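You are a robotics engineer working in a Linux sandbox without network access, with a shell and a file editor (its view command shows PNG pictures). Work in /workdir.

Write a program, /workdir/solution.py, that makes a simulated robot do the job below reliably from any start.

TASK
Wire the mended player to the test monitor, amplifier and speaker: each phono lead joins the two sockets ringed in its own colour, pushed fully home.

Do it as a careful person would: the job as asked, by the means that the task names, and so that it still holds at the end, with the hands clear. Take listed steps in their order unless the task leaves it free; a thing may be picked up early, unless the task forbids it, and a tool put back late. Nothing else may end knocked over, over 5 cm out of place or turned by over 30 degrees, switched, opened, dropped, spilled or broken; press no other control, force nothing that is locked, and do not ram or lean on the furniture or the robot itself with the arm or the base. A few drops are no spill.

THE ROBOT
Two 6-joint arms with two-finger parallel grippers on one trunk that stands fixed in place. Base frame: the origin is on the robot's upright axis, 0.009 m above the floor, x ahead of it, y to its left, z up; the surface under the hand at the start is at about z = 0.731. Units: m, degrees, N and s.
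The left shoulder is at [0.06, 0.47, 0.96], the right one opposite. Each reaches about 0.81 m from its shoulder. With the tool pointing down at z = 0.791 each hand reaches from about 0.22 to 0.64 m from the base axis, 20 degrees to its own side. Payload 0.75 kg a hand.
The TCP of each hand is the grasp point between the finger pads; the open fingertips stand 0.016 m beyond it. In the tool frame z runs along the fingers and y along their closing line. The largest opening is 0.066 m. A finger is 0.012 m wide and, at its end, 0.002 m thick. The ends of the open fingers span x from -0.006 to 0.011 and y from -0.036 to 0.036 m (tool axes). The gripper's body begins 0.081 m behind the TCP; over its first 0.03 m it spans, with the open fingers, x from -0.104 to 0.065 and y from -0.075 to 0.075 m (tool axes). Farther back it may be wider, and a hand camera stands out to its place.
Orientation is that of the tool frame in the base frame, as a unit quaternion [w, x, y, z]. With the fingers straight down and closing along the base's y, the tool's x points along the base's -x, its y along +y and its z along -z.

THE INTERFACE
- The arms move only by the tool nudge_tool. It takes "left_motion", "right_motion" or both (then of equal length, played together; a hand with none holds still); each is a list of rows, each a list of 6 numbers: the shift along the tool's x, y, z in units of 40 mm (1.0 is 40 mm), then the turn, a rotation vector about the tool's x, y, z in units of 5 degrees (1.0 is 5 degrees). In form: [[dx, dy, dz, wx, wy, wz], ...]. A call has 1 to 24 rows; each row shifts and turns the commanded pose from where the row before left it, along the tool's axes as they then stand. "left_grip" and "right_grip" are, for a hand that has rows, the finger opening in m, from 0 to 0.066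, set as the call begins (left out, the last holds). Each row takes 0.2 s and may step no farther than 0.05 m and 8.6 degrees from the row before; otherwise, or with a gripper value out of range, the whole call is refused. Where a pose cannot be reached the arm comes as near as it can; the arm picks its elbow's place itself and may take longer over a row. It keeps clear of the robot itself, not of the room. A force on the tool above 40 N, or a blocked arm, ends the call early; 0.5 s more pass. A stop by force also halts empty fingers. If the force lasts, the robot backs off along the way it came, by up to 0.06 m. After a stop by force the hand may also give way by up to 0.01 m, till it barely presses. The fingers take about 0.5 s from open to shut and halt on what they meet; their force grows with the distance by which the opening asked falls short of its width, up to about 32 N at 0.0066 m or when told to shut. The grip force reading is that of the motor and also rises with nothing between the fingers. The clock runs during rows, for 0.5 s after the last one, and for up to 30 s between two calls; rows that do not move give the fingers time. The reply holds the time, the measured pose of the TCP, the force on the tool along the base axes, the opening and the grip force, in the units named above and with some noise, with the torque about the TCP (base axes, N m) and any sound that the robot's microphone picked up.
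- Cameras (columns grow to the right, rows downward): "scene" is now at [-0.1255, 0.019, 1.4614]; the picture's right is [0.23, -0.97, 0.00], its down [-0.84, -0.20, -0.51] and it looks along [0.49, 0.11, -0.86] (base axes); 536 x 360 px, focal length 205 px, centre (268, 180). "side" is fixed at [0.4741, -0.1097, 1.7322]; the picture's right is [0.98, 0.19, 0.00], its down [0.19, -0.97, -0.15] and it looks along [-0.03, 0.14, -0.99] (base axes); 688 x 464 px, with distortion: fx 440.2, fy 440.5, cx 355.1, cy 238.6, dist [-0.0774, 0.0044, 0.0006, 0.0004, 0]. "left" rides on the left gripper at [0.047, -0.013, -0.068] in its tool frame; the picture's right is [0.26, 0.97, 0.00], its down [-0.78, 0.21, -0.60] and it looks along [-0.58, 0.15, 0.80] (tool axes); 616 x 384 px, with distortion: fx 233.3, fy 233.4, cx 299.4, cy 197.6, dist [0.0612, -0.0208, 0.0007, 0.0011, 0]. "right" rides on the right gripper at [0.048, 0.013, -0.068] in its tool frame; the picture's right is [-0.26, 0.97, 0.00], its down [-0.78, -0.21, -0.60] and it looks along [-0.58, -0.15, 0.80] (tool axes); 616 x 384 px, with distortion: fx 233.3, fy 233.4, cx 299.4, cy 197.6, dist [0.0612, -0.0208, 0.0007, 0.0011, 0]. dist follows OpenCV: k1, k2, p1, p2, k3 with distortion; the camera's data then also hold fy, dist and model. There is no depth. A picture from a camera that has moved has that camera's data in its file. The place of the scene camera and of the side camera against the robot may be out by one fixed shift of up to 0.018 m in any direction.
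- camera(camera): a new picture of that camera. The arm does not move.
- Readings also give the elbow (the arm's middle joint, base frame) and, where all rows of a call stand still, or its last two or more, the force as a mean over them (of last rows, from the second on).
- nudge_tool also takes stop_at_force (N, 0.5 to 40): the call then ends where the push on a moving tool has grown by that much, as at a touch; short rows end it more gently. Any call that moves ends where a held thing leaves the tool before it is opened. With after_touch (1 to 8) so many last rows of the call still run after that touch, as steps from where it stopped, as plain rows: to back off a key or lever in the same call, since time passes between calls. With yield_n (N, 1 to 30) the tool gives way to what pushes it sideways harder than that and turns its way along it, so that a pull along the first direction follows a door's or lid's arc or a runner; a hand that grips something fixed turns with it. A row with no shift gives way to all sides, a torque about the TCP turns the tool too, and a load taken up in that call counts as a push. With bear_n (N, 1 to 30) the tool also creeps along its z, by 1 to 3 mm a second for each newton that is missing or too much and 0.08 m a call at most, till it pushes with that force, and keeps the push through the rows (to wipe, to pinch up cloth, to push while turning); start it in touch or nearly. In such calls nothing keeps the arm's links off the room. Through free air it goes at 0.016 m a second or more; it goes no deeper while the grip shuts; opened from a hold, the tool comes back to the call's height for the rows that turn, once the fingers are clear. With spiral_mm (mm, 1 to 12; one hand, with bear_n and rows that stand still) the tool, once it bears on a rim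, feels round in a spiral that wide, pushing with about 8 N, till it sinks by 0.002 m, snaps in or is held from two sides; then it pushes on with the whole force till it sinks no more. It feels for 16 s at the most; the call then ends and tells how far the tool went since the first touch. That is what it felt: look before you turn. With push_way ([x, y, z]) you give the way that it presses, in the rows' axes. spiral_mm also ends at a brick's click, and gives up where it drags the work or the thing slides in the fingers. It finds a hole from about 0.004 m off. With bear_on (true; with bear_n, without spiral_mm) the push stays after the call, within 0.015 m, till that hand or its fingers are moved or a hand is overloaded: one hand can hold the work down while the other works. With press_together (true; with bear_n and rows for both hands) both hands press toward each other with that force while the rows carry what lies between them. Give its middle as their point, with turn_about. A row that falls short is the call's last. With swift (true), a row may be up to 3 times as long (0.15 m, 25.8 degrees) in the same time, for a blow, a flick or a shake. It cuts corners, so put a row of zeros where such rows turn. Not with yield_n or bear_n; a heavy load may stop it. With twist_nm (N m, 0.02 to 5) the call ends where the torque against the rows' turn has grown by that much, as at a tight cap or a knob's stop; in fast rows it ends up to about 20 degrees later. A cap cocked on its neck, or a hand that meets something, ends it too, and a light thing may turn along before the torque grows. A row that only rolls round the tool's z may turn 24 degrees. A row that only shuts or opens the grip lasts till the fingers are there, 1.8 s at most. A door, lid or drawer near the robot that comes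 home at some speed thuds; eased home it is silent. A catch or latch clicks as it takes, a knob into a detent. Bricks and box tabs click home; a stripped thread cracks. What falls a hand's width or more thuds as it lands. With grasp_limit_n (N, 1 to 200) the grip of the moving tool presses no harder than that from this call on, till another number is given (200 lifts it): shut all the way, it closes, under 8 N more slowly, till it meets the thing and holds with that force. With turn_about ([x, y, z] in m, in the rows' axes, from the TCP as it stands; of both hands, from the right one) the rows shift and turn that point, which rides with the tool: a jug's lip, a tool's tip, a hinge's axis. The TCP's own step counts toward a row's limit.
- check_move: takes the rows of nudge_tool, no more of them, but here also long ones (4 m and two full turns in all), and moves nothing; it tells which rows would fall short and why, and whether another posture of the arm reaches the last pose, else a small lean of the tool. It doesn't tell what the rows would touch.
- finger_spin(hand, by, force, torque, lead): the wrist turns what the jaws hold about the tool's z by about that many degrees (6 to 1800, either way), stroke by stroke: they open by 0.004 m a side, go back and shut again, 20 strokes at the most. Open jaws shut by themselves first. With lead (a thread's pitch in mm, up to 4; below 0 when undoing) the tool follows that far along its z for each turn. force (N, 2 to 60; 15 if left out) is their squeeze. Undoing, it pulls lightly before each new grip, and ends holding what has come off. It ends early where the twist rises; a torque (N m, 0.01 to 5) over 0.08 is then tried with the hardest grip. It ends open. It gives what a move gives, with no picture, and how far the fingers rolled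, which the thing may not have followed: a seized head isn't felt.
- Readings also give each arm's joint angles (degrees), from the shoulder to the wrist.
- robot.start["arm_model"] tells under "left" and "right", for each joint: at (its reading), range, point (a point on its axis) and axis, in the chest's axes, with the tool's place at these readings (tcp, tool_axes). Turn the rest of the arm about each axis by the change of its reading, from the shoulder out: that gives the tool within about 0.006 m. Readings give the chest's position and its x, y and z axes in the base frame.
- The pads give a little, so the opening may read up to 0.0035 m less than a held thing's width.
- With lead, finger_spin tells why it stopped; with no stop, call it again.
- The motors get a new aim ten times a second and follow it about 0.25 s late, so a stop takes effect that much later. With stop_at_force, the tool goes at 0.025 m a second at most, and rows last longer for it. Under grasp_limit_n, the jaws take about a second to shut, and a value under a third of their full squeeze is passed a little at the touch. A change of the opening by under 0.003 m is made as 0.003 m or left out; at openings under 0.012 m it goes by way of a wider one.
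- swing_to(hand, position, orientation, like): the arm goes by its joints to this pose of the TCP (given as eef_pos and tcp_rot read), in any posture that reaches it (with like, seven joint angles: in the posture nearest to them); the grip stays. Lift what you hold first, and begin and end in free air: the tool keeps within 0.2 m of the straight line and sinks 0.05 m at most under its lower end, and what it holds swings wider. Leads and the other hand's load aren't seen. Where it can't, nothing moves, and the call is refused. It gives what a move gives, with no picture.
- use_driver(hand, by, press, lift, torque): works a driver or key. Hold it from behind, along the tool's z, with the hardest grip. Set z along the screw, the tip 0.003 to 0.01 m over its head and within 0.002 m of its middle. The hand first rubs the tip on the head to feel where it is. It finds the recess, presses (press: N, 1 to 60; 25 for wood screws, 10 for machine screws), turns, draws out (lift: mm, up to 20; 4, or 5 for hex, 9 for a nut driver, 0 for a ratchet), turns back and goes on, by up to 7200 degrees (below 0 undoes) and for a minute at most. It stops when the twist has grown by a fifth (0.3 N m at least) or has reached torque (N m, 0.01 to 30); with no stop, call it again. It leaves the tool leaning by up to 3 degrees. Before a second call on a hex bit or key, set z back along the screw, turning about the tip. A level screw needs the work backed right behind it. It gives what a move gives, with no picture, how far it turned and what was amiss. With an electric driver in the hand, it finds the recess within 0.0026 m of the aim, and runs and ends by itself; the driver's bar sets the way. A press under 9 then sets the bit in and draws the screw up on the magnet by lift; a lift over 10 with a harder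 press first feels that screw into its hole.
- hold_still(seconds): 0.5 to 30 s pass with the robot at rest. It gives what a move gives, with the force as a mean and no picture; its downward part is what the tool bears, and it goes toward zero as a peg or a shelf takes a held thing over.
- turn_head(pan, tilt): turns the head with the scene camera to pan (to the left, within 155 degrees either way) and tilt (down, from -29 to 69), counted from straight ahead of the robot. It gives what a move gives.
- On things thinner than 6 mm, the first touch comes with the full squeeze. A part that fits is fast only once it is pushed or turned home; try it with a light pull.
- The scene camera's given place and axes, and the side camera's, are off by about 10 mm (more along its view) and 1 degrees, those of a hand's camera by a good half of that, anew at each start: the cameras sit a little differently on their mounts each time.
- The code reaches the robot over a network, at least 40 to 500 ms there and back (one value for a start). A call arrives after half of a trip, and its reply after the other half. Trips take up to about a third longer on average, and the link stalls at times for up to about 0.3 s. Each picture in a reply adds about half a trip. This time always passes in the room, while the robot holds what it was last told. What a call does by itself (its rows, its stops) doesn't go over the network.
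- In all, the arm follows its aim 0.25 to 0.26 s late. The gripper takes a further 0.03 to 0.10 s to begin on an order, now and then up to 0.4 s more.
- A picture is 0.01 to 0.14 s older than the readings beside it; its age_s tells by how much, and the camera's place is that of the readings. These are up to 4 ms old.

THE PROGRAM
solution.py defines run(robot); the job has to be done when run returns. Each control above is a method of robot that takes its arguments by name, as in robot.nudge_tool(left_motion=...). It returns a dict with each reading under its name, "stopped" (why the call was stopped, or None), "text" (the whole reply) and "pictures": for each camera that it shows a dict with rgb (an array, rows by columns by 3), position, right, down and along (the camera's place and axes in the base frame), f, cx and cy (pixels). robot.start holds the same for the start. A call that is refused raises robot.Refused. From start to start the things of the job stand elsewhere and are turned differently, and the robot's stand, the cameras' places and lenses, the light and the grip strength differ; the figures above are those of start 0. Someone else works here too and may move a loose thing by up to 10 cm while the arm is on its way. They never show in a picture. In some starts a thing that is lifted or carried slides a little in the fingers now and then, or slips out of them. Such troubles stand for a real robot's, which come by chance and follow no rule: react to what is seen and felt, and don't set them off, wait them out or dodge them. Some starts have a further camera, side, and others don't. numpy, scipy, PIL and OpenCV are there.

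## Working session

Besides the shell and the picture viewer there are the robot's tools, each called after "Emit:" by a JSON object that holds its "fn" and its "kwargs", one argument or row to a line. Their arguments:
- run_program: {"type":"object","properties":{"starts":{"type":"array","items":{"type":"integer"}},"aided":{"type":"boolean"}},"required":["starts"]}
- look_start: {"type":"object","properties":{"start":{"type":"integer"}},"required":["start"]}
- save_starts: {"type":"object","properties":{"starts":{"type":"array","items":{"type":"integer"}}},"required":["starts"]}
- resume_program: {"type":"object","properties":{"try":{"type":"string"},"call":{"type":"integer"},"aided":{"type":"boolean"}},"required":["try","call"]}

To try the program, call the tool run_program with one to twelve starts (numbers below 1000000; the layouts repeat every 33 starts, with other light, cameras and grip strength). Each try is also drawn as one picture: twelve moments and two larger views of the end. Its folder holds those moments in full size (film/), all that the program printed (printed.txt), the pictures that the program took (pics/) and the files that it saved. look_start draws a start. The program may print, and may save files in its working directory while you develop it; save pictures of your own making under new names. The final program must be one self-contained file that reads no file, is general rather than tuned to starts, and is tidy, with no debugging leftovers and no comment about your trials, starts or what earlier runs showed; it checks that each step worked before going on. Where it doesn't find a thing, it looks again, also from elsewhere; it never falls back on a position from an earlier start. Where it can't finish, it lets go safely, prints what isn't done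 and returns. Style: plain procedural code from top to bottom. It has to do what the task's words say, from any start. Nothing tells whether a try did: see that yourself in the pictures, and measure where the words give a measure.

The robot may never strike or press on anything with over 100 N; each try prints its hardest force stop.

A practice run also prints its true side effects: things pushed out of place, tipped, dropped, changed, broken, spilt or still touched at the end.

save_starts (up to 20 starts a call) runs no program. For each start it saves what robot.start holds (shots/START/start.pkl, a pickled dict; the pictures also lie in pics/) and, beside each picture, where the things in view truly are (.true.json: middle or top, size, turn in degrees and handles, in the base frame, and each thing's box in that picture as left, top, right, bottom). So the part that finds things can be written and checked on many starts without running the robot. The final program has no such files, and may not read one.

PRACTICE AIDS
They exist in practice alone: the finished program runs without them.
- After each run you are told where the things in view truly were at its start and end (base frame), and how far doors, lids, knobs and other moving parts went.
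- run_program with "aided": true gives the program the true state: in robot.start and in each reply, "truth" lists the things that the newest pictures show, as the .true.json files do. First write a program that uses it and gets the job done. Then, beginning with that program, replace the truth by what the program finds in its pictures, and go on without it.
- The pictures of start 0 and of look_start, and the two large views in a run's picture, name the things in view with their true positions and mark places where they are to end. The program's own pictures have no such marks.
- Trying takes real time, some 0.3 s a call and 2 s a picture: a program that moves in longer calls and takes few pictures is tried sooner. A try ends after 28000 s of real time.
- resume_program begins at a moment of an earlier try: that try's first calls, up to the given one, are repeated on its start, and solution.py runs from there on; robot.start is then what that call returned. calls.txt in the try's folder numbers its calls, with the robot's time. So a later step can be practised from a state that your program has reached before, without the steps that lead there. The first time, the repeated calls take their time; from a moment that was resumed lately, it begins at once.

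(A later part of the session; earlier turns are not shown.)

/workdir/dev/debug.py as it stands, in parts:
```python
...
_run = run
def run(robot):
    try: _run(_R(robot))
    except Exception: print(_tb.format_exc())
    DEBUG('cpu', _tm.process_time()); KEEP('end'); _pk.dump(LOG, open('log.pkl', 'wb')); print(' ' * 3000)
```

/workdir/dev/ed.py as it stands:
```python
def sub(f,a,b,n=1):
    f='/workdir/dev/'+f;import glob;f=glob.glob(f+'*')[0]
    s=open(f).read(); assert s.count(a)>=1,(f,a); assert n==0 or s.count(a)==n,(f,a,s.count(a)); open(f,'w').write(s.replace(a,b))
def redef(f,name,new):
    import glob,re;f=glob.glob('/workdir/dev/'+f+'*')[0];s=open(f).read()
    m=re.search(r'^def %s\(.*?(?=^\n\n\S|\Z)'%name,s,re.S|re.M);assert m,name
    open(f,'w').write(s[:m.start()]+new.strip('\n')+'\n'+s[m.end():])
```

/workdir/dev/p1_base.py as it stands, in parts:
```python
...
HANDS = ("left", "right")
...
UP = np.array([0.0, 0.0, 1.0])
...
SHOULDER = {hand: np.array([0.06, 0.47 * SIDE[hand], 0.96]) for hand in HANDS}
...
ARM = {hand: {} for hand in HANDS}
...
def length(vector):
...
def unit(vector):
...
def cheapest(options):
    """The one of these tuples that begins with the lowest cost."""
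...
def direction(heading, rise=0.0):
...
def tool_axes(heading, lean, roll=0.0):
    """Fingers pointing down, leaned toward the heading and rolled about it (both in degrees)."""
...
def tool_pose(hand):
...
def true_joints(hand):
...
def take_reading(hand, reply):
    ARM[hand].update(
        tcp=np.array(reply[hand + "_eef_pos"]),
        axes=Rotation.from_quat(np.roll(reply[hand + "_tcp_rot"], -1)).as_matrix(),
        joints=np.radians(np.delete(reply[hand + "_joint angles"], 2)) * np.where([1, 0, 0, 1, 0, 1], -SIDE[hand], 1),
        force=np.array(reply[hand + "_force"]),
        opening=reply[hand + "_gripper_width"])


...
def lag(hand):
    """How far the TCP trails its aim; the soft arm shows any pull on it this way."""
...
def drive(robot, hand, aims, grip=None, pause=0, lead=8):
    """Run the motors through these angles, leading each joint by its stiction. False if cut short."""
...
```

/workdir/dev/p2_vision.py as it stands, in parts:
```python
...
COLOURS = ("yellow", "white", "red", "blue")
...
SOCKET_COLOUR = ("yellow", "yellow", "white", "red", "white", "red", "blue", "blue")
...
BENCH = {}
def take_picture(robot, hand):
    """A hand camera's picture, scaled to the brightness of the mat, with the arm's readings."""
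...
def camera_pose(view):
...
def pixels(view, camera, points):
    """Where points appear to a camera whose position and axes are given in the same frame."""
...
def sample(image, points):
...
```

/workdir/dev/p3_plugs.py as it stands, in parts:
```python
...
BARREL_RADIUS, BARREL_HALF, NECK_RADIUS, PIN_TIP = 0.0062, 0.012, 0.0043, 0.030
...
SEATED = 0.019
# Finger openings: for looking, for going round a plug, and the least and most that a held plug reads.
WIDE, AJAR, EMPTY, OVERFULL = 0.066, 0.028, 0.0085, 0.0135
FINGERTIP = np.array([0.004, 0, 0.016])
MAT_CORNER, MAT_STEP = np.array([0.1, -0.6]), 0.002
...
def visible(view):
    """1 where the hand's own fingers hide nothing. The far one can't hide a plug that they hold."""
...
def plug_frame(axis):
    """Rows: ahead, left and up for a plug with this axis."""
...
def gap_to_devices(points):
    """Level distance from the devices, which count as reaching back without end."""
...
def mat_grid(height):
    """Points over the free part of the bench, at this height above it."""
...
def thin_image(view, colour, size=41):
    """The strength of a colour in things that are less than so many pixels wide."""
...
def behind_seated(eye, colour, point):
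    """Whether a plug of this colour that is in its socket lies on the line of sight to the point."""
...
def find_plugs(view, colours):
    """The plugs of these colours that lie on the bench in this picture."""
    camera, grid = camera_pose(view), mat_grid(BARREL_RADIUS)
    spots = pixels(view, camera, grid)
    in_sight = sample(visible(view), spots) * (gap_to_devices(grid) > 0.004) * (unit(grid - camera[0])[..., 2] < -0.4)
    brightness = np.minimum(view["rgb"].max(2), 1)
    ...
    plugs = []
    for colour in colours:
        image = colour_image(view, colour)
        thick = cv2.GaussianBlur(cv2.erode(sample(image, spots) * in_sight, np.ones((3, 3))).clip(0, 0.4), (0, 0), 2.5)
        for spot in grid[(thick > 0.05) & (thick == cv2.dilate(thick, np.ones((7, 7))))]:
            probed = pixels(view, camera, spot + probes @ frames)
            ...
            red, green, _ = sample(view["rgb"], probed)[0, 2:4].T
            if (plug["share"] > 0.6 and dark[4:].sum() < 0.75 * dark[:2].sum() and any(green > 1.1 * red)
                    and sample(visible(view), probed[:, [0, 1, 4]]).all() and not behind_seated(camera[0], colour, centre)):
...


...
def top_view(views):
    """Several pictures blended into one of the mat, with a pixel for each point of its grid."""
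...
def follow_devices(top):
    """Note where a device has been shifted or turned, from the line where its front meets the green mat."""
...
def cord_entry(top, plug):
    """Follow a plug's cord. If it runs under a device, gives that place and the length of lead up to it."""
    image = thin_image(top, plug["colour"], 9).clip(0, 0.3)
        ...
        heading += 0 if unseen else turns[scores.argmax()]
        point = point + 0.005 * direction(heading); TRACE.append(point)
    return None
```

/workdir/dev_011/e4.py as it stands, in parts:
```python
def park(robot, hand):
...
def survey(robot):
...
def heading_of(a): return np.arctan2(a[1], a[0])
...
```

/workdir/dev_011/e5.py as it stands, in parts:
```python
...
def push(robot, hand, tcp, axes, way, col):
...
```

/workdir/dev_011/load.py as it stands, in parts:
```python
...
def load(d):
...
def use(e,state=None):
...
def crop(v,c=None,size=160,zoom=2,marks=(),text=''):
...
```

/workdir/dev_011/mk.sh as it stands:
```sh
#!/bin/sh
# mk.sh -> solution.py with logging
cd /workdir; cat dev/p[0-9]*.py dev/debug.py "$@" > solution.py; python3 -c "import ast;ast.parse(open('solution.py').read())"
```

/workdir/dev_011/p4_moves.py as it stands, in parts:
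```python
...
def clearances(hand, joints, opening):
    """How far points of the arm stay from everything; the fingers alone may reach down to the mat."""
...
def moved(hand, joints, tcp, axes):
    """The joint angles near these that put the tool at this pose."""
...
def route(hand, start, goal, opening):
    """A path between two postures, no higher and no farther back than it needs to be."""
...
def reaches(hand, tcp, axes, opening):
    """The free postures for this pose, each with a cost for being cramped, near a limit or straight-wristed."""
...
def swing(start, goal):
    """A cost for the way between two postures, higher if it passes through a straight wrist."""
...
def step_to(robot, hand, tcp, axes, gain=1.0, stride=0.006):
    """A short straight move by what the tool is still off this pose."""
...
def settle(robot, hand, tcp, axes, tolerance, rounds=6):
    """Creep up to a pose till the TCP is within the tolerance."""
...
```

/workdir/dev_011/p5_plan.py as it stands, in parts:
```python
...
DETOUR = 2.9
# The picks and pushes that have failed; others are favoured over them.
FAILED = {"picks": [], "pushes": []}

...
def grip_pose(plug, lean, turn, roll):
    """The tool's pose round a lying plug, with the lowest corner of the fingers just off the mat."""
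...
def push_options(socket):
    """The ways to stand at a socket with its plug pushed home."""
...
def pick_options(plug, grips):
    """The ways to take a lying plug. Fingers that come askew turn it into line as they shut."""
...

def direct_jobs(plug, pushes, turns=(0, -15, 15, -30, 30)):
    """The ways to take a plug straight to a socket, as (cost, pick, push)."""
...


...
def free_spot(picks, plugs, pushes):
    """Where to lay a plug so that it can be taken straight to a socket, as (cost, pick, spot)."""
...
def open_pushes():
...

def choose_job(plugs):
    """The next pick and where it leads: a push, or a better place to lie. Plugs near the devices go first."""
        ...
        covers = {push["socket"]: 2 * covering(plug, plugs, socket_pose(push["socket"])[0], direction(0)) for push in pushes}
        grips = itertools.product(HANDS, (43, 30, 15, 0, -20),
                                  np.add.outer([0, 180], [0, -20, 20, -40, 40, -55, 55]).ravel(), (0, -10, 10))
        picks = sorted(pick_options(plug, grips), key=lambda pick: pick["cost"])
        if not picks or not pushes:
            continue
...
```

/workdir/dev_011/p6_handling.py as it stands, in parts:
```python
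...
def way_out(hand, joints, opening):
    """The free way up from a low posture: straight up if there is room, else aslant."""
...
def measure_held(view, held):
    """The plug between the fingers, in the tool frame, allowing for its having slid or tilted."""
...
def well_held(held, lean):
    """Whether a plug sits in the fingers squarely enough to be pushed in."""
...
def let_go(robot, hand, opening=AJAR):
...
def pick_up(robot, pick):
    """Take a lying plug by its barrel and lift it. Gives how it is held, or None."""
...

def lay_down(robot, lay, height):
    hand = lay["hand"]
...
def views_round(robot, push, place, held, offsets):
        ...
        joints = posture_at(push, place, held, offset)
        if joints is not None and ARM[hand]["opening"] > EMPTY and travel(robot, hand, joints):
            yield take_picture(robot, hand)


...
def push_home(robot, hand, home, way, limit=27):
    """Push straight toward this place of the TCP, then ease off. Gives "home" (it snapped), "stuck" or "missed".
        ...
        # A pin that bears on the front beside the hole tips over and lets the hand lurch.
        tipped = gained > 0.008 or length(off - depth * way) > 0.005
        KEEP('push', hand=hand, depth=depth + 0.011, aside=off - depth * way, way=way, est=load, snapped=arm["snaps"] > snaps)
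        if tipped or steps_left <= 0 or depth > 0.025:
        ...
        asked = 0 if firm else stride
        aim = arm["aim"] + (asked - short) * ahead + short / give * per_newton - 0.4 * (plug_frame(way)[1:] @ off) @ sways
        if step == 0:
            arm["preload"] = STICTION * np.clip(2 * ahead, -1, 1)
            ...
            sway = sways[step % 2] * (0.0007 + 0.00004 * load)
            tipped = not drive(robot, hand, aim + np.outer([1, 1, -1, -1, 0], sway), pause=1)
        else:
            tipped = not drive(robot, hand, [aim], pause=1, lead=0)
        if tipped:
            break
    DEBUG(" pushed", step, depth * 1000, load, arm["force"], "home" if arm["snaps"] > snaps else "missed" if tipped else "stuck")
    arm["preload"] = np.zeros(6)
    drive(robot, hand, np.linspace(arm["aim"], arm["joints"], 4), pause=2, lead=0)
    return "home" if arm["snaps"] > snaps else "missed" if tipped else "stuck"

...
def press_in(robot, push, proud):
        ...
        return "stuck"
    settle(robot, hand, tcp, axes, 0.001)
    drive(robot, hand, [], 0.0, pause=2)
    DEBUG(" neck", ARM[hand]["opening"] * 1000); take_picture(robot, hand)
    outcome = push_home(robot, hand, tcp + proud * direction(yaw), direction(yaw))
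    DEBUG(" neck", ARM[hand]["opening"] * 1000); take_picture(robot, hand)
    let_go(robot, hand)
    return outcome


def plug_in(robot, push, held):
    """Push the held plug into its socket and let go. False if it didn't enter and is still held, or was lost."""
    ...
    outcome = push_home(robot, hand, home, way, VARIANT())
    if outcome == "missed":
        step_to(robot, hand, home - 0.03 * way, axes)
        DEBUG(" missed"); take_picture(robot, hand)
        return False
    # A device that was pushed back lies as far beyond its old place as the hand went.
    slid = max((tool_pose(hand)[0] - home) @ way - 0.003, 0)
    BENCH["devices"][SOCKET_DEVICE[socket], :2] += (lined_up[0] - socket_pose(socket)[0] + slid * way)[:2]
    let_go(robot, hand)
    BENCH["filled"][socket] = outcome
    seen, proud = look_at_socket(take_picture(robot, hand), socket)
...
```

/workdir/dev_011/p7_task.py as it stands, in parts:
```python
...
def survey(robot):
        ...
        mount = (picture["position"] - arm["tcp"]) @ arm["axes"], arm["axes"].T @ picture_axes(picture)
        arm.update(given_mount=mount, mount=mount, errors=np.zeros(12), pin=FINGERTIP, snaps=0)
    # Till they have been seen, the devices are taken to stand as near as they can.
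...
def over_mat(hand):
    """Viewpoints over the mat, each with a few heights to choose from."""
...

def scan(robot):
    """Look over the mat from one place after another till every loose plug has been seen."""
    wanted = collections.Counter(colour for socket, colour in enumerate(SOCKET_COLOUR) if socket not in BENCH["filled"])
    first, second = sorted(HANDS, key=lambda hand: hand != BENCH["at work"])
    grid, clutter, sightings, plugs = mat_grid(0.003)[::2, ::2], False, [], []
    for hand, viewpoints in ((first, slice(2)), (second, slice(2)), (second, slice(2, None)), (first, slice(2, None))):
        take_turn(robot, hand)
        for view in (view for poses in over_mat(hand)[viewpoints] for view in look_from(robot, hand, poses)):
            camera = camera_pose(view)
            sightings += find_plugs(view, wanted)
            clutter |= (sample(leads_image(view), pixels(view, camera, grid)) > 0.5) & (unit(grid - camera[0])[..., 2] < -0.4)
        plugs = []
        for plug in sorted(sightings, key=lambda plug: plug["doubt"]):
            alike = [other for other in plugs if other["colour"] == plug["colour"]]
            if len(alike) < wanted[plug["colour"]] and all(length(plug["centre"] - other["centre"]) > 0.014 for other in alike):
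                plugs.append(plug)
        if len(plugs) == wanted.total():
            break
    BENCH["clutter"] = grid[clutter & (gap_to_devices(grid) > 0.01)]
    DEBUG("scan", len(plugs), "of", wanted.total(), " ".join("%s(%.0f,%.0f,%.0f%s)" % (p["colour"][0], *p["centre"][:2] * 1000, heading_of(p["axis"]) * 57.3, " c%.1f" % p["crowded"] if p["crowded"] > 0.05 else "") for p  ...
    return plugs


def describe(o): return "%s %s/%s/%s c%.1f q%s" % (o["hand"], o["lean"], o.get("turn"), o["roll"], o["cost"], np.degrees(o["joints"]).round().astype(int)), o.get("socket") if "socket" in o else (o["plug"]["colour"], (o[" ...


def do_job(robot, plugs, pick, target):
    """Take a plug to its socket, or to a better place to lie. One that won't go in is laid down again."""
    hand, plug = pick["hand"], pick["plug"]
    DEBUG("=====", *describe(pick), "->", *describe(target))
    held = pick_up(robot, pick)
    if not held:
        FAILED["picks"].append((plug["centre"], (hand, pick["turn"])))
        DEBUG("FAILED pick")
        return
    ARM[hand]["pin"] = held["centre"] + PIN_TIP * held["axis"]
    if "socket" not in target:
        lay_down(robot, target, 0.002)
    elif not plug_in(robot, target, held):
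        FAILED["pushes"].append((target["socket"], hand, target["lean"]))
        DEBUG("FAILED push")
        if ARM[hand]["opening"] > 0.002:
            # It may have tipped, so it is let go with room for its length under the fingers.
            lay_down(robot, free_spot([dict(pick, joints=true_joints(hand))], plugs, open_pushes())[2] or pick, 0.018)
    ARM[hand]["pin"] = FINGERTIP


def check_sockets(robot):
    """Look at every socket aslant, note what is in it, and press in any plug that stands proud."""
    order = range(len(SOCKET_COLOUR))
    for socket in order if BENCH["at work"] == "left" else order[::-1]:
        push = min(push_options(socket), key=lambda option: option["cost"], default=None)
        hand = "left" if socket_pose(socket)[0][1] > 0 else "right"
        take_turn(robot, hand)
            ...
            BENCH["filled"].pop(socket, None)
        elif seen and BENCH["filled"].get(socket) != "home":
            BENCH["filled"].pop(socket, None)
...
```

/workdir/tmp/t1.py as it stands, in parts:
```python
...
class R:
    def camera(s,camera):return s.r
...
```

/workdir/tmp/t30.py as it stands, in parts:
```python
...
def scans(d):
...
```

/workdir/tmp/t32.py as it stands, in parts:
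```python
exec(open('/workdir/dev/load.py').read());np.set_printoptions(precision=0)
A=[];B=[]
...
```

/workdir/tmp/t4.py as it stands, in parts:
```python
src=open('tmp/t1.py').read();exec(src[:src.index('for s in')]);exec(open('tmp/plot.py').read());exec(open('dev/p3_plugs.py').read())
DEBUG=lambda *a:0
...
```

View /workdir/tmp/a.png

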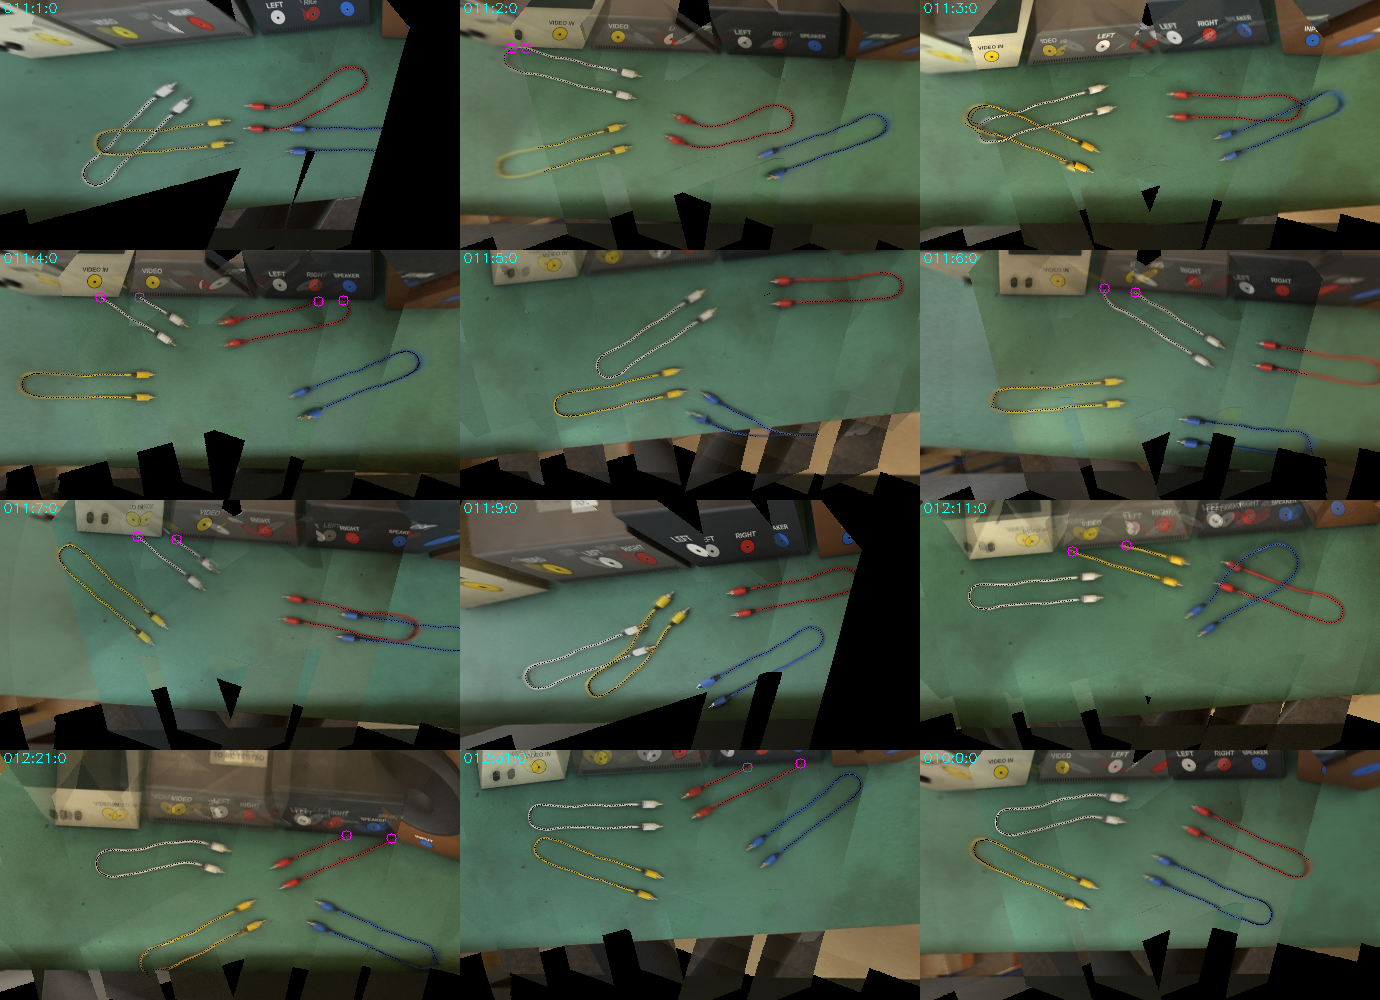

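```bash
cd /workdir && python3 - <<'E'
exec(open('/workdir/dev/ed.py').read())
sub('p3','; TRACE.append(point)','')
sub('p3','''        thick = cv2.GaussianBlur(cv2.erode(sample(image, spots) * in_sight, np.ones((3, 3))).clip(0, 0.4), (0, 0), 2.5)
''','''        thick = cv2.erode(sample(thin_image(view, colour), spots) * in_sight, np.ones((3, 3)))
        thick = cv2.GaussianBlur(thick.clip(0, 0.4), (0, 0), 2.5)
''')
redef('p4','travel','''
def tugged(hand):
    return length(lag(hand) * [1, 1, 2]) > 0.045 or length(ARM[hand]["force"]) > 25


def carry(robot, hand, aims):
    """Take a held plug through these angles in short legs, giving up if its cord holds it back."""
    arm = ARM[hand]
    for first in range(0, len(aims), 3):
        done = drive(robot, hand, aims[first:first + 3], pause=7 * (first + 3 >= len(aims)))
        if done and tugged(hand):
            drive(robot, hand, [], pause=4)
        if arm["blocked"] or tugged(hand):
            DEBUG(" snag", lag(hand) * 1000, arm["force"]); take_picture(robot, hand)
            arm["snagged"] = True
            ease_off(robot, hand)
        if arm["snagged"] or not done:
            return False
    return True


def travel(robot, hand, goal, grip=None):
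    """Go to this posture and come to rest there, starting afresh if a move is cut short."""
    arm = ARM[hand]
    holding, arm["snagged"] = grip is None and EMPTY < arm["opening"] < OVERFULL, False
    for _ in range(3):
        aims = route(hand, true_joints(hand), goal, max(arm["opening"], grip or 0)) - arm["errors"][:6]
        if carry(robot, hand, aims) if holding else drive(robot, hand, aims, grip, pause=7):
            if abs(true_joints(hand) - goal).max() > 0.1: DEBUG("off posture", np.degrees(true_joints(hand)), np.degrees(goal))
            return True
        if arm["snagged"] or holding and arm["opening"] < EMPTY:
            break
    return False
''')
sub('p1','''        opening=reply[hand + "_gripper_width"])''','''        opening=reply[hand + "_gripper_width"],
        blocked=any(word in str(reply.get("stopped")) for word in ("blocked", "force")))''')
s=open('/workdir/dev/p1_base.py').read()
s+='''

def ease_off(robot, hand):
    """Let the aim come back to where the arm stands, so that it no longer pushes or pulls."""
    arm = ARM[hand]
    arm["preload"] = np.zeros(6)
    drive(robot, hand, np.linspace(arm["aim"], arm["joints"], 4), pause=2, lead=0)
'''
open('/workdir/dev/p1_base.py','w').write(s)

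# planning
sub('p5','''# The picks and pushes that have failed; others are favoured over them.
FAILED = {"picks": [], "pushes": []}''','''# The picks and pushes that have failed, the leads that have snagged and those that were drawn out.
TRIED = {"picks": [], "pushes": [], "snags": [], "draws": []}''')
for f in ('p5','p7'): sub(f,'FAILED[','TRIED[',0)
sub('p5','''def direct_jobs(''','''def any_picks(plug, ends=(0, 180)):
    """All the ways to take a lying plug, facing its pin or its cord, the best first."""
    turns = np.add.outer(ends, [0, -20, 20, -40, 40, -55, 55]).ravel()
    return sorted(pick_options(plug, itertools.product(HANDS, (43, 30, 15, 0, -20), turns, (0, -10, 10))),
                  key=lambda pick: pick["cost"])


def direct_jobs(''')
sub('p5','''        grips = itertools.product(HANDS, (43, 30, 15, 0, -20),
                                  np.add.outer([0, 180], [0, -20, 20, -40, 40, -55, 55]).ravel(), (0, -10, 10))
        picks = sorted(pick_options(plug, grips), key=lambda pick: pick["cost"])
''','''        picks = any_picks(plug)
''')
sub('p5','''def choose_job(plugs):''','''def over_entry(hand, entry, rise):
    """The tool's pose this far up from where a cord runs under a device, and a little way out from it."""
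    back = BENCH["devices"][1, 2] + np.pi
    tcp = entry + 0.03 * direction(back) + rise * direction(back, np.radians(77))
    return tcp, tool_axes(heading_of(tcp - SHOULDER[hand]), 32 + 45 * rise)


def choose_draw(plugs):
    """The pick for a lead that lies far under a device, or has snagged there, by its longer free end."""
    options = []
    for plug in plugs:
        draws, snags = (TRIED[kind].count(plug["colour"]) for kind in ("draws", "snags"))
        runs = [other["run"] for other in plugs if other["colour"] == plug["colour"]]
        if plug["entry"] is not None and draws < 3 and (snags > draws or np.mean(runs) < 0.21 and not BENCH["filled"]):
            hands = [hand for hand in HANDS
                     if all(reaches(hand, *over_entry(hand, plug["entry"], rise), AJAR) for rise in DRAW_RISES[[0, -1]])]
            options += [(pick["cost"] - pick["lean"] / 100 - 30 * (plug["run"] - max(runs)), pick)
                        for pick in any_picks(plug, ends=[0]) if pick["hand"] in hands]
    return cheapest(options)[1] if options else None


def choose_job(plugs):''')
sub('p5','''# The picks and pushes that''','''# The heights through which a trapped lead is drawn out; at the last it hangs free.
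DRAW_RISES = np.arange(0.16, 0.57, 0.02)
# The picks and pushes that''')
sub('p3','''    """Follow a plug's cord. If it runs under a device, gives that place and the length of lead up to it."""''','''    """Follow a plug's cord. Gives the place where it runs under a device, or None, and the free length."""''')
sub('p3','''        point = point + 0.005 * direction(heading)
    return None''','''        point = point + 0.005 * direction(heading)
    return None, 0.4''')

# handling
redef('p6','lay_down','''
def lay_down(robot, spots, height):
    """Let the held plug go at this height over the first of these spots that its cord lets it reach."""
    hand = spots[0]["hand"]
    for spot in spots:
        tcp, axes = grip_pose(spot["plug"], spot["lean"], spot["turn"], spot["roll"])
        if travel(robot, hand, moved(hand, spot["joints"], tcp + way_out(hand, spot["joints"], AJAR), axes)):
            settle(robot, hand, tcp + height * UP, axes, 0.003)
            break
        if ARM[hand]["opening"] < 0.002:
            break
        TRIED["snags"].append(spot["plug"]["colour"])
    let_go(robot, hand)


def draw_out(robot, hand, plug):
    """Draw a held lead upward till it is free. That takes the device's weight off it instead of dragging it."""
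    arm, slack, strained = ARM[hand], 0, 0
    starts = reaches(hand, *over_entry(hand, plug["entry"], DRAW_RISES[0]), AJAR)
    path = [min(starts, key=lambda start: start[0] + swing(true_joints(hand), start[1]))[1]]
    drive(robot, hand, route(hand, true_joints(hand), path[0], AJAR) - arm["errors"][:6], pause=2)
    if abs(true_joints(hand) - path[0]).max() > 0.2 and not travel(robot, hand, path[0]):
        return
    for rise in DRAW_RISES[1:]:
        path.append(moved(hand, path[-1], *over_entry(hand, plug["entry"], rise)))
        if not drive(robot, hand, np.linspace(*path[-2:], 5)[1:] - arm["errors"][:6], pause=2):
            break
        DEBUG(" draw", rise, lag(hand) * 1000, arm["force"])
        slack = slack + 1 if lag(hand)[2] < 0.0065 and rise > plug["run"] + 0.02 else 0
        # A hard pull means that the device is tilting, which mustn't go far.
        strained += lag(hand)[2] > 0.026
        if slack == 3 or strained == 5:
            break
    drive(robot, hand, np.linspace(arm["aim"], path[-5:][0] - arm["errors"][:6], 12)[1:])
''')
sub('p6','''        tipped = gained > 0.008 or length(off - depth * way) > 0.005
''','''        tipped = gained > 0.008 or abs(off[2]) > 0.0045
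''')
sub('p6','''        aim = arm["aim"] + (asked - short) * ahead + short / give * per_newton - 0.4 * (plug_frame(way)[1:] @ off) @ sways
''','''        steer = 0.4 * (plug_frame(way)[1:] @ off * [load < 4, 1]) @ sways
        aim = arm["aim"] + (asked - short) * ahead + short / give * per_newton - steer
''')
sub('p6','''            tipped = not drive(robot, hand, aim + np.outer([1, 1, -1, -1, 0], sway), pause=1)
        else:
            tipped = not drive(robot, hand, [aim], pause=1, lead=0)
        if tipped:
            break
''','''            done = drive(robot, hand, aim + np.outer([1, 1, -1, -1, 0], sway), pause=1)
        else:
            done = drive(robot, hand, [aim], pause=1, lead=0)
        if not done:
            break
''')
sub('p6','''    arm["preload"] = np.zeros(6)
    drive(robot, hand, np.linspace(arm["aim"], arm["joints"], 4), pause=2, lead=0)
    return "home"''','''    ease_off(robot, hand)
    return "home"''')
sub('p6','''    settle(robot, hand, tcp, axes, 0.001)
    drive(robot, hand, [], 0.0, pause=2)
    DEBUG(" neck", ARM[hand]["opening"] * 1000); take_picture(robot, hand)
    outcome = push_home(robot, hand, tcp + proud * direction(yaw), direction(yaw))
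    DEBUG(" neck", ARM[hand]["opening"] * 1000); take_picture(robot, hand)
    let_go(robot, hand)
    return outcome
''','''    outcome = "stuck"
    for ahead in (0, 0.0035, 0.007):
        settle(robot, hand, tcp + ahead * direction(yaw), axes, 0.001)
        drive(robot, hand, [], 0.0, pause=2)
        DEBUG(" neck", ARM[hand]["opening"] * 1000); take_picture(robot, hand)
        if ARM[hand]["opening"] > BARE_CORD:
            outcome = push_home(robot, hand, tcp + proud * direction(yaw), direction(yaw))
            break
        drive(robot, hand, [], AJAR, pause=2)
    let_go(robot, hand)
    return "home" if outcome == "home" else "stuck"
''')
sub('p3','''# Finger openings: for looking, for going round a plug, and the least and most that a held plug reads.
WIDE, AJAR, EMPTY, OVERFULL = 0.066, 0.028, 0.0085, 0.0135
''','''# Finger openings for looking and for going round a plug.
WIDE, AJAR = 0.066, 0.028
# The least and the most that the opening reads on a barrel, and the most on a cord.
EMPTY, OVERFULL, BARE_CORD = 0.0085, 0.0135, 0.004
''')
sub('p6','''    if outcome == "missed":
        step_to(robot, hand, home - 0.03 * way, axes)
        DEBUG(" missed"); take_picture(robot, hand)
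        return False
''','''    if outcome == "missed":
        # Backing off with a plug that is in after all would drag the device along.
        seen = measure_held(take_picture(robot, hand), lined_up[1])
        if seen["share"] < 0.4 or not well_held(seen, push["lean"]):
            step_to(robot, hand, tool_pose(hand)[0] - 0.02 * way, axes)
            DEBUG(" missed"); take_picture(robot, hand)
            return False
        outcome = "stuck"
''')
sub('p6','''        if joints is not None and ARM[hand]["opening"] > EMPTY and travel(robot, hand, joints):
            yield take_picture(robot, hand)
''','''        if joints is not None and travel(robot, hand, joints):
            yield take_picture(robot, hand)
        if ARM[hand]["snagged"] or ARM[hand]["opening"] < EMPTY:
            break
''')

# task
redef('p7','scan','''
def scan(robot):
    """Look over the mat from one place after another till every loose plug has been seen."""
    wanted = collections.Counter(colour for socket, colour in enumerate(SOCKET_COLOUR) if socket not in BENCH["filled"])
    first, second = sorted(HANDS, key=lambda hand: hand != BENCH["at work"])
    views, sightings, plugs = [], [], []
    for hand, viewpoints in ((first, slice(2)), (second, slice(2)), (second, slice(2, None)), (first, slice(2, None))):
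        take_turn(robot, hand)
        fresh = [view for poses in over_mat(hand)[viewpoints] for view in look_from(robot, hand, poses)]
        views += fresh
        top = top_view(views)
        follow_devices(top)
        sightings += [plug for view in fresh for plug in find_plugs(view, wanted)]
        plugs = []
        for plug in sorted(sightings, key=lambda plug: plug["doubt"]):
            gaps = [length(plug["centre"] - other["centre"]) for other in plugs if other["colour"] == plug["colour"]]
            if len(gaps) < wanted[plug["colour"]] and min(gaps, default=1) > 0.014:
                plugs.append(plug)
        if len(plugs) == wanted.total() and (BENCH["filled"] or hand == second):
            break
    grid = mat_grid(0.003)
    cords = np.max([thin_image(top, colour, 9) for colour in COLOURS], 0) > 0.08
    BENCH["clutter"] = grid[cords & (gap_to_devices(grid) > 0.01)][::2]
    for plug in plugs:
        plug["entry"], plug["run"] = cord_entry(top, plug)
    DEBUG("scan", len(plugs), "of", wanted.total(), " ".join("%s(%.0f,%.0f,%.0f%s%s)" % (p["colour"][0], *p["centre"][:2] * 1000, heading_of(p["axis"]) * 57.3, " c%.1f" % p["crowded"] if p["crowded"] > 0.05 else "", " u%.2f" % p["run"] if p["run"] < 0.4 else "") for p in plugs))
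    return plugs
''')
redef('p7','do_job','''
def do_job(robot, plugs, pick, target):
    """Take a plug to its socket or to a better place to lie; with no target, draw its lead free."""
    hand, plug = pick["hand"], pick["plug"]
    DEBUG("=====", *describe(pick), "->", *(describe(target) if target else ["DRAW"]))
    held = pick_up(robot, pick)
    if not held:
        TRIED["picks"].append((plug["centre"], (hand, pick["turn"])))
        DEBUG("FAILED pick")
        return
    ARM[hand]["pin"] = held["centre"] + PIN_TIP * held["axis"]
    if not target:
        TRIED["draws"].append(plug["colour"])
        draw_out(robot, hand, plug)
        put_back(robot, plugs, pick)
    elif "socket" not in target:
        lay_down(robot, [target, pick], 0.002)
    elif not plug_in(robot, target, held):
        TRIED["pushes"].append((target["socket"], hand, target["lean"]))
        DEBUG("FAILED push")
        if ARM[hand]["snagged"]:
            TRIED["snags"].append(plug["colour"])
        put_back(robot, plugs, pick)
    ARM[hand]["pin"] = FINGERTIP
''')
sub('p7','''def do_job(''','''def put_back(robot, plugs, pick):
    """Lay down a plug that may have tipped in the fingers, with room for its length under them."""
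    hand = pick["hand"]
    if ARM[hand]["opening"] > 0.002:
        spot = free_spot([dict(pick, joints=true_joints(hand))], plugs, open_pushes())[2]
        lay_down(robot, [spot, pick] if spot else [pick], 0.02)


def do_job(''')
sub('p7','pin=FINGERTIP, snaps=0)','pin=FINGERTIP, snaps=0, snagged=False)')
sub('p7','''        push = min(push_options(socket), key=lambda option: option["cost"], default=None)
        hand = "left"''','''        hand = "left"''')
sub('p7','''        elif seen and BENCH["filled"].get(socket) != "home":''','''        elif seen and (proud > 0.005 or BENCH["filled"].get(socket) != "home"):''')
redef('p7','run','''
def run(robot):
    survey(robot)
    checks = 0
    for _ in range(30):
        plugs = scan(robot) if len(BENCH["filled"]) < len(SOCKET_COLOUR) else []
        draw = choose_draw(plugs)
        pick, target = (draw, None) if draw else choose_job(plugs)
        if pick:
            do_job(robot, plugs, pick, target)
            continue
        check_sockets(robot)
        checks += 1
        if checks == 2 or list(BENCH["filled"].values()) == ["home"] * len(SOCKET_COLOUR):
            break
    park(robot, BENCH["at work"])
    DEBUG("RESULT", BENCH["filled"])
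''')
E
sh dev/mk.sh; python3 dev/lint.py | head; cat > tmp/t35.py <<'E'
import sys
A=sys.argv[1:];sys.argv=sys.argv[:1]
exec(open('/workdir/tmp/t30.py').read())
for a in A:
    d,n=a.rsplit(':',1);E,S=scans(d);ids=S[int(n)]
    V=[use(E[i],E[ids[-1]]) for i in ids];Q=list(V)
    look_from=lambda *a:[Q.pop()] if Q else []
    take_turn=lambda *a:0
    DEBUG=lambda *a:print(*a)
    t0=time.time();plugs=scan(None);t1=time.time();draw=choose_draw(plugs)
    if draw:
        h=draw['hand'];print(a,'DRAW',*describe(draw));q=min(reaches(h,*over_entry(h,draw['plug']['entry'],.16),AJAR),key=lambda s:s[0]+swing(draw['joints'],s[1]))[1];P=[q]
        for r in DRAW_RISES[1:]:P.append(moved(h,P[-1],*over_entry(h,draw['plug']['entry'],r)))
        print(np.degrees(P[0]).round(),np.degrees(P[-1]).round(),clearances(h,np.array(P),AJAR).min().round(3));sp=free_spot([dict(draw,joints=P[-5])],plugs,open_pushes())[2];print(sp and describe(sp))
    else:
        p,t=choose_job(plugs);print(a,*describe(p),*describe(t))
    print('%.1f %.1f'%(t1-t0,time.time()-t1))
E
python3 tmp/t35.py 011:{4,6,7}:0 012:{11,21,31}:0 011:2:8
```

```text
unused local row guess_bench
unused local colour behind_seated
unused local x misfits
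unused local centre fit_socket
unused local axis fit_socket
unused local mat follow_devices
unused local points gap
unused local plug failed_grips
unused local plug pushes_for
unused local others pushes_for
scan 8 of 8 y(349,176,-90) y(305,176,-90) b(315,-144,112) r(412,-12,102 u0.26) w(422,132,-124 u0.15) w(458,108,-123 u0.08) r(455,-3,102 u0.18) b(271,-164,111)
011:4:0 DRAW left 0/0/0 c0.0 q[-43  44  82   0  54  80] ('white', [422.0, 132.0], -124)
[-29.   4. 127.  -0.  10.   0.] [-36. -25.  86.  -0.  62.   0.] 0.049
('left 0/0/0 c0.0 q[-38  37  96   0  47  -8]', ('white', [413.0, 198.0], -30))
2.4 1.7
scan 8 of 8 r(364,-235,81) r(408,-242,81) b(258,-90,84) y(335,78,-85) y(292,75,-85) b(214,-85,83) w(416,-129,-122 u0.18) w(378,-105,-122 u0.25)
011:6:0 right 43/-15/0 c0.2 q[ 18  31 130 -70 -33  27] ('red', [408.0, -242.0], 81) right 43/None/0 c0.8 q[ 38  29 122  81 -28 -46] 5
3.5 1.4
scan 8 of 8 r(357,-128,81) r(400,-135,80) b(323,-239,83 c1.0) y(326,173,-131) y(359,143,-132) b(367,-245,83 c1.0) w(434,72,-129 u0.14) w(469,45,-129 u0.08)
011:7:0 DRAW left 0/0/0 c0.4 q[-47  55  62   0  63  82] ('white', [434.0, 72.0], -129)
[-35.  14. 115.   0.  12.   0.] [-42. -16.  80.  -0.  58.   0.] 0.048
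('left 0/0/0 c0.0 q[-56  48  75   0  57 -86]', ('white', [346.0, 43.0], 30))
2.7 2.1
scan 8 of 8 b(342,-119,126) b(377,-94,125) r(423,-156,71) y(434,-41,-108 u0.21) y(476,-55,-107 c0.3 u0.10) w(401,120,-86) w(444,121,-87) r(465,-169,73 c1.0)
012:11:0 DRAW left 30/20/10 c1.5 q[-50  54  69 -23  29  58] ('yellow', [434.0, -41.0], -108)
[-40.  14. 115.   0.  12.   0.] [-49. -13.  78.  -0.  58.   0.] 0.048
('left 30/0/0 c0.0 q[-60  50  78  31  29 -55]', ('yellow', [403.0, -21.0], -30))
2.7 1.0
scan 8 of 8 r(332,-125,114 u0.22) b(286,-196,68) b(246,-179,67) r(372,-107,114 u0.14) y(287,-29,-64) y(247,-48,-64) w(361,35,-109 c0.8) w(403,24,82 c0.1)
012:21:0 DRAW right 0/0/0 c0.0 q[ 52  36  98   0  46 -62] ('red', [332.0, -125.0], 114)
[ 27. -13. 147.   0.   8.   0.] [ 37. -41.  95.   0.  69.  -0.] 0.04
('right 0/0/0 c0.0 q[ 37  25 121   0  34  37]', ('red', [335.0, -259.0], 0))
2.9 0.8
scan 8 of 8 y(351,76,-108) y(310,90,-109) b(414,-136,128) w(444,81,-90) b(379,-163,127) w(488,81,-89) r(512,-8,116 u0.12) r(472,-27,117 u0.22)
012:31:0 DRAW right 43/-40/0 c1.3 q[ 38  50  84  69  27 -97] ('red', [472.0, -27.0], 117)
[ 29.  16. 110.   0.  14.   0.] [ 34. -13.  77.   0.  58.  -0.] 0.055
('right 43/0/0 c0.0 q[ 59  48  88 -76  20  98]', ('red', [428.0, 10.0], 30))
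4.1 1.3
scan 2 of 2 b(293,-160,110 c0.1) b(252,-175,111 c1.0)
011:2:8 right 43/0/0 c0.0 q[  31   33  124 -104  -43   34] ('blue', [293.0, -160.0], 110) right 43/None/0 c0.8 q[ 24  22 136  47 -25 -23] 7
0.4 0.7
```

```bash
cd /workdir && python3 - <<'E'
exec(open('/workdir/dev/ed.py').read())
sub('p5','32 + 45 * rise','10 + 80 * rise')
E
cat > tmp/t36.py <<'E'
import sys
A=sys.argv[1:];sys.argv=sys.argv[:1]
exec(open('/workdir/tmp/t30.py').read())
from multiprocessing import Pool
def one(d):
    E,S=scans(d);out=[];L=[];n=collections.Counter()
    for ids in S[:14]:
        V=[use(E[i],E[ids[-1]]) for i in ids]
        wanted=collections.Counter(c for s,c in enumerate(SOCKET_COLOUR) if s not in BENCH['filled'])
        P=[dict(p,v=v) for v in V for p in find_plugs(v,wanted)]
        T={(t['name'],tuple(np.round(t['centre'],2))):t for i in ids for t in E[i]['truth'] if 'plug' in t['name'] and t['centre'][2]<BENCH['table']+.025}.values()
        T=[t for k,t in enumerate(T) if all(length(np.subtract(t['centre'],u['centre']))>.008 or t['name']!=u['name'] for u in list(T)[:k])]
        used=set()
        for t in T:
            M=[k for k,p in enumerate(P) if p['colour'] in t['name'] and length((p['centre']-t['centre'])[:2])<.022];used|=set(M)
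            n['true']+=1;n['found']+=bool(M);n['sight']+=len(M)
            if not M:
                v=min(V,key=lambda v:length(camera_pose(v)[0]-t['centre'])+10*(1-sample(visible(v),pixels(v,camera_pose(v),np.array([[t['centre']]])))[0,0]))
                L.append(crop(v,pixels(v,camera_pose(v),np.array(t['centre'])),80,1.7,text=d[4:]+' miss'+t['name'][0]));continue
            ax=unit(sum(P[k]['axis'] for k in M))
            for k in M:
                if P[k]['axis']@ax<.9:n['flip']+=1;p=P[k];c=camera_pose(p['v']);L.append(crop(p['v'],pixels(p['v'],c,p['centre']),80,1.7,[pixels(p['v'],c,p['centre']+np.outer([0,.01,.02],p['axis']))],d[4:]+' flip'))
        for k,p in enumerate(P):
            if k not in used:n['false']+=1;c=camera_pose(p['v']);L.append(crop(p['v'],pixels(p['v'],c,p['centre']),80,1.7,[pixels(p['v'],c,p['centre']+np.outer([0,.01,.02],p['axis']))],d[4:]+' false'+p['colour'][0]))
    return n,L
R=Pool(os.cpu_count()).map(one,A)
print(sum((r[0] for r in R),collections.Counter()))
if os.path.exists('tmp/a.png'):os.remove('tmp/a.png')
grid([l for r in R for l in r[1]][:70],10,'tmp/a.png')
E
nproc; time python3 tmp/t36.py 011:{1,2,3,4,5,7,9} 012:{11,21,31}
```

```text
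2
Counter({'sight': 1076, 'true': 458, 'found': 446, 'flip': 21, 'false': 9})
real	2m6.748s
user	3m57.809s
sys	0m0.766s
```

View /workdir/tmp/a.png

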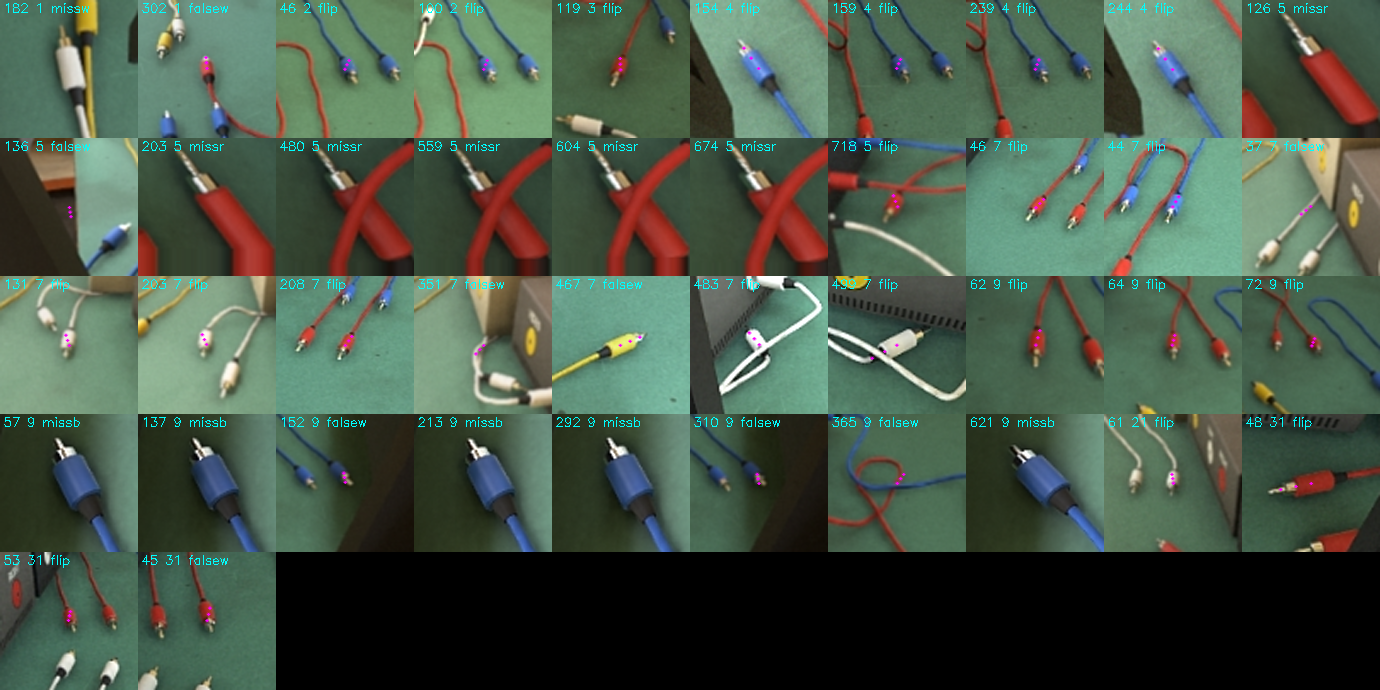

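```bash
cd /workdir && cat > tmp/t37.py <<'E'
exec(open('/workdir/dev/load.py').read())
src=open('dev/p3_plugs.py').read()
src=src.replace('''            if (plug["share"] > 0.6 and dark''','''            print(colour,(centre*1000).round(),round(heading_of(plug["axis"])*57),'share %.2f'%plug["share"],dark.round(2),(green/red).round(2),sample(visible(view), probed[:, [0, 1, 4]]).all(),behind_seated(camera[0], colour, centre))
            if (plug["share"] > 0.6 and dark''');exec(src)
for d,ids,c in(('011:9',[57,621],'blue'),('011:5',[126,203,480],'red'),('011:1',[182],'white'),('012:21',[43,45,48,50,53,61],'white')):
    E=load(d)
    for i in ids:
        print(d,i);v=use(E[i]);find_plugs(v,[c])
E
python3 tmp/t37.py | awk '/^01/ || /share 0\.[4-9]/ || /share 1/'
```

```text
011:9 57
blue [198. -65. 744.] -61 share 1.00 [1.   1.   0.63 0.28 1.   0.94] [1.3  1.22] True False
011:9 621
blue [201. -62. 744.] -51 share 0.94 [1.   1.   0.68 0.27 0.99 0.95] [1.28 1.24] True False
011:5 126
red [ 534. -188.  743.] 93 share 0.86 [1.   1.   0.28 0.52 0.28 0.31] [1.11 1.21] False False
011:5 203
red [ 534. -188.  743.] -85 share 1.00 [1.   1.   0.52 0.29 1.   0.67] [1.19 1.19] True False
011:5 480
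red [ 536. -188.  743.] 91 share 0.69 [1.   1.   1.   0.47 0.25 0.36] [0.26 1.18] False False
011:1 182
white [174.  15. 737.] -78 share 0.43 [0.5  0.47 0.5  0.43 0.2  0.19] [1.27 0.87] True False
white [317.  54. 737.] 103 share 0.69 [1.   1.   1.   0.79 1.   1.  ] [0.88 1.47] True False
white [369.  93. 737.] -82 share 0.94 [1.   1.   0.66 0.84 0.4  0.4 ] [1.45 1.45] True False
012:21 43
white [ 252. -163.  749.] -83 share 0.44 [0.91 0.81 0.88 0.73 0.98 1.  ] [1.32 1.38] True False
white [ 293. -180.  749.] -84 share 0.44 [1.   0.8  0.99 0.84 0.9  0.97] [1.33 1.41] True False
white [ 328. -115.  749.] -88 share 0.59 [1.   0.67 0.67 0.9  0.68 0.8 ] [1.27 1.3 ] True False
white [361.  37. 749.] -107 share 0.91 [1.   1.   0.65 0.63 0.37 0.34] [1.29 1.33] True False
white [403.  23. 749.] -107 share 0.94 [1.   1.   0.47 0.57 0.35 0.33] [1.15 1.3 ] True False
012:21 45
white [ 253. -162.  749.] -109 share 0.66 [1.   0.93 0.89 0.76 0.84 0.89] [1.32 1.37] True False
white [ 294. -178.  749.] -109 share 0.53 [0.91 0.86 0.96 0.79 0.85 0.89] [1.38 1.34] True False
white [ 325. -110.  749.] -85 share 0.59 [1.   0.62 0.58 0.87 0.73 0.78] [1.2  1.29] True False
white [361.  36. 749.] -108 share 0.97 [1.   1.   0.86 0.79 0.37 0.39] [1.26 1.26] True False
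white [367. -96. 749.] -85 share 0.56 [1.   0.58 0.63 0.87 0.68 0.74] [1.17 1.32] True False
white [403.  22. 749.] -108 share 0.94 [1.   1.   0.86 0.78 0.36 0.36] [1.09 1.18] True False
012:21 48
white [361.  37. 749.] -107 share 0.81 [1.   1.   0.7  0.74 0.38 0.36] [1.35 1.3 ] True False
white [403.  24. 749.] -107 share 0.88 [1.   1.   0.5  0.6  0.35 0.31] [1.26 1.32] True False
012:21 50
white [361.  36. 749.] -108 share 1.00 [1.   1.   0.8  0.69 0.37 0.38] [1.4  1.34] True False
012:21 53
white [346. 255. 749.] -110 share 0.41 [0.87 0.87 0.92 1.   0.89 0.95] [1.34 1.36] True False
white [361.  35. 749.] -108 share 0.94 [1.   0.96 0.98 0.9  0.43 0.48] [1.15 1.17] True False
white [360. 161. 749.] -67 share 0.44 [0.95 1.   1.   1.   1.   1.  ] [1.41 1.38] True False
white [402. 194. 749.] -88 share 0.41 [0.91 0.84 0.93 0.89 0.87 0.9 ] [1.38 1.36] True False
white [403.  22. 749.] -109 share 0.94 [1.   0.97 0.97 0.9  0.39 0.52] [1.07 1.05] True False
white [411.  52. 749.] 107 share 0.41 [0.89 1.   0.81 0.81 0.8  0.83] [1.36 1.34] True False
012:21 61
white [219.  10. 749.] -82 share 0.53 [0.98 1.   1.   1.   1.   1.  ] [1.3  1.27] True False
white [218. 110. 749.] 96 share 0.66 [1. 1. 1. 1. 1. 1.] [1.28 1.26] True False
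white [235. -21. 749.] 105 share 0.59 [1. 1. 1. 1. 1. 1.] [1.25 1.18] True False
white [234. -20. 749.] 123 share 0.59 [1.   0.99 1.   1.   1.   1.  ] [1.26 1.24] True False
white [253. -59. 749.] 103 share 0.50 [1.   0.98 0.87 1.   0.91 0.98] [1.21 1.23] True False
white [259.  26. 749.] -84 share 0.41 [0.98 1.   1.   1.   1.   1.  ] [1.26 1.3 ] True False
white [274.  -2. 749.] 122 share 0.62 [1. 1. 1. 1. 1. 1.] [1.23 1.19] True False
white [293. -41. 749.] 101 share 0.56 [1.   0.97 0.85 1.   1.   1.  ] [1.17 1.24] True False
white [361.  42. 749.] 74 share 0.72 [1.  1.  1.  0.9 1.  1. ] [1.22 1.17] True False
white [362. -92. 749.] 88 share 0.44 [0.98 0.97 1.   1.   0.79 0.75] [1.33 0.42] True False
white [372.  89. 749.] 110 share 0.44 [1. 1. 1. 1. 1. 1.] [1.3  1.28] True False
white [403.  24. 749.] 82 share 0.84 [1.   0.82 0.99 0.81 0.67 0.66] [1.21 1.24] True False
```

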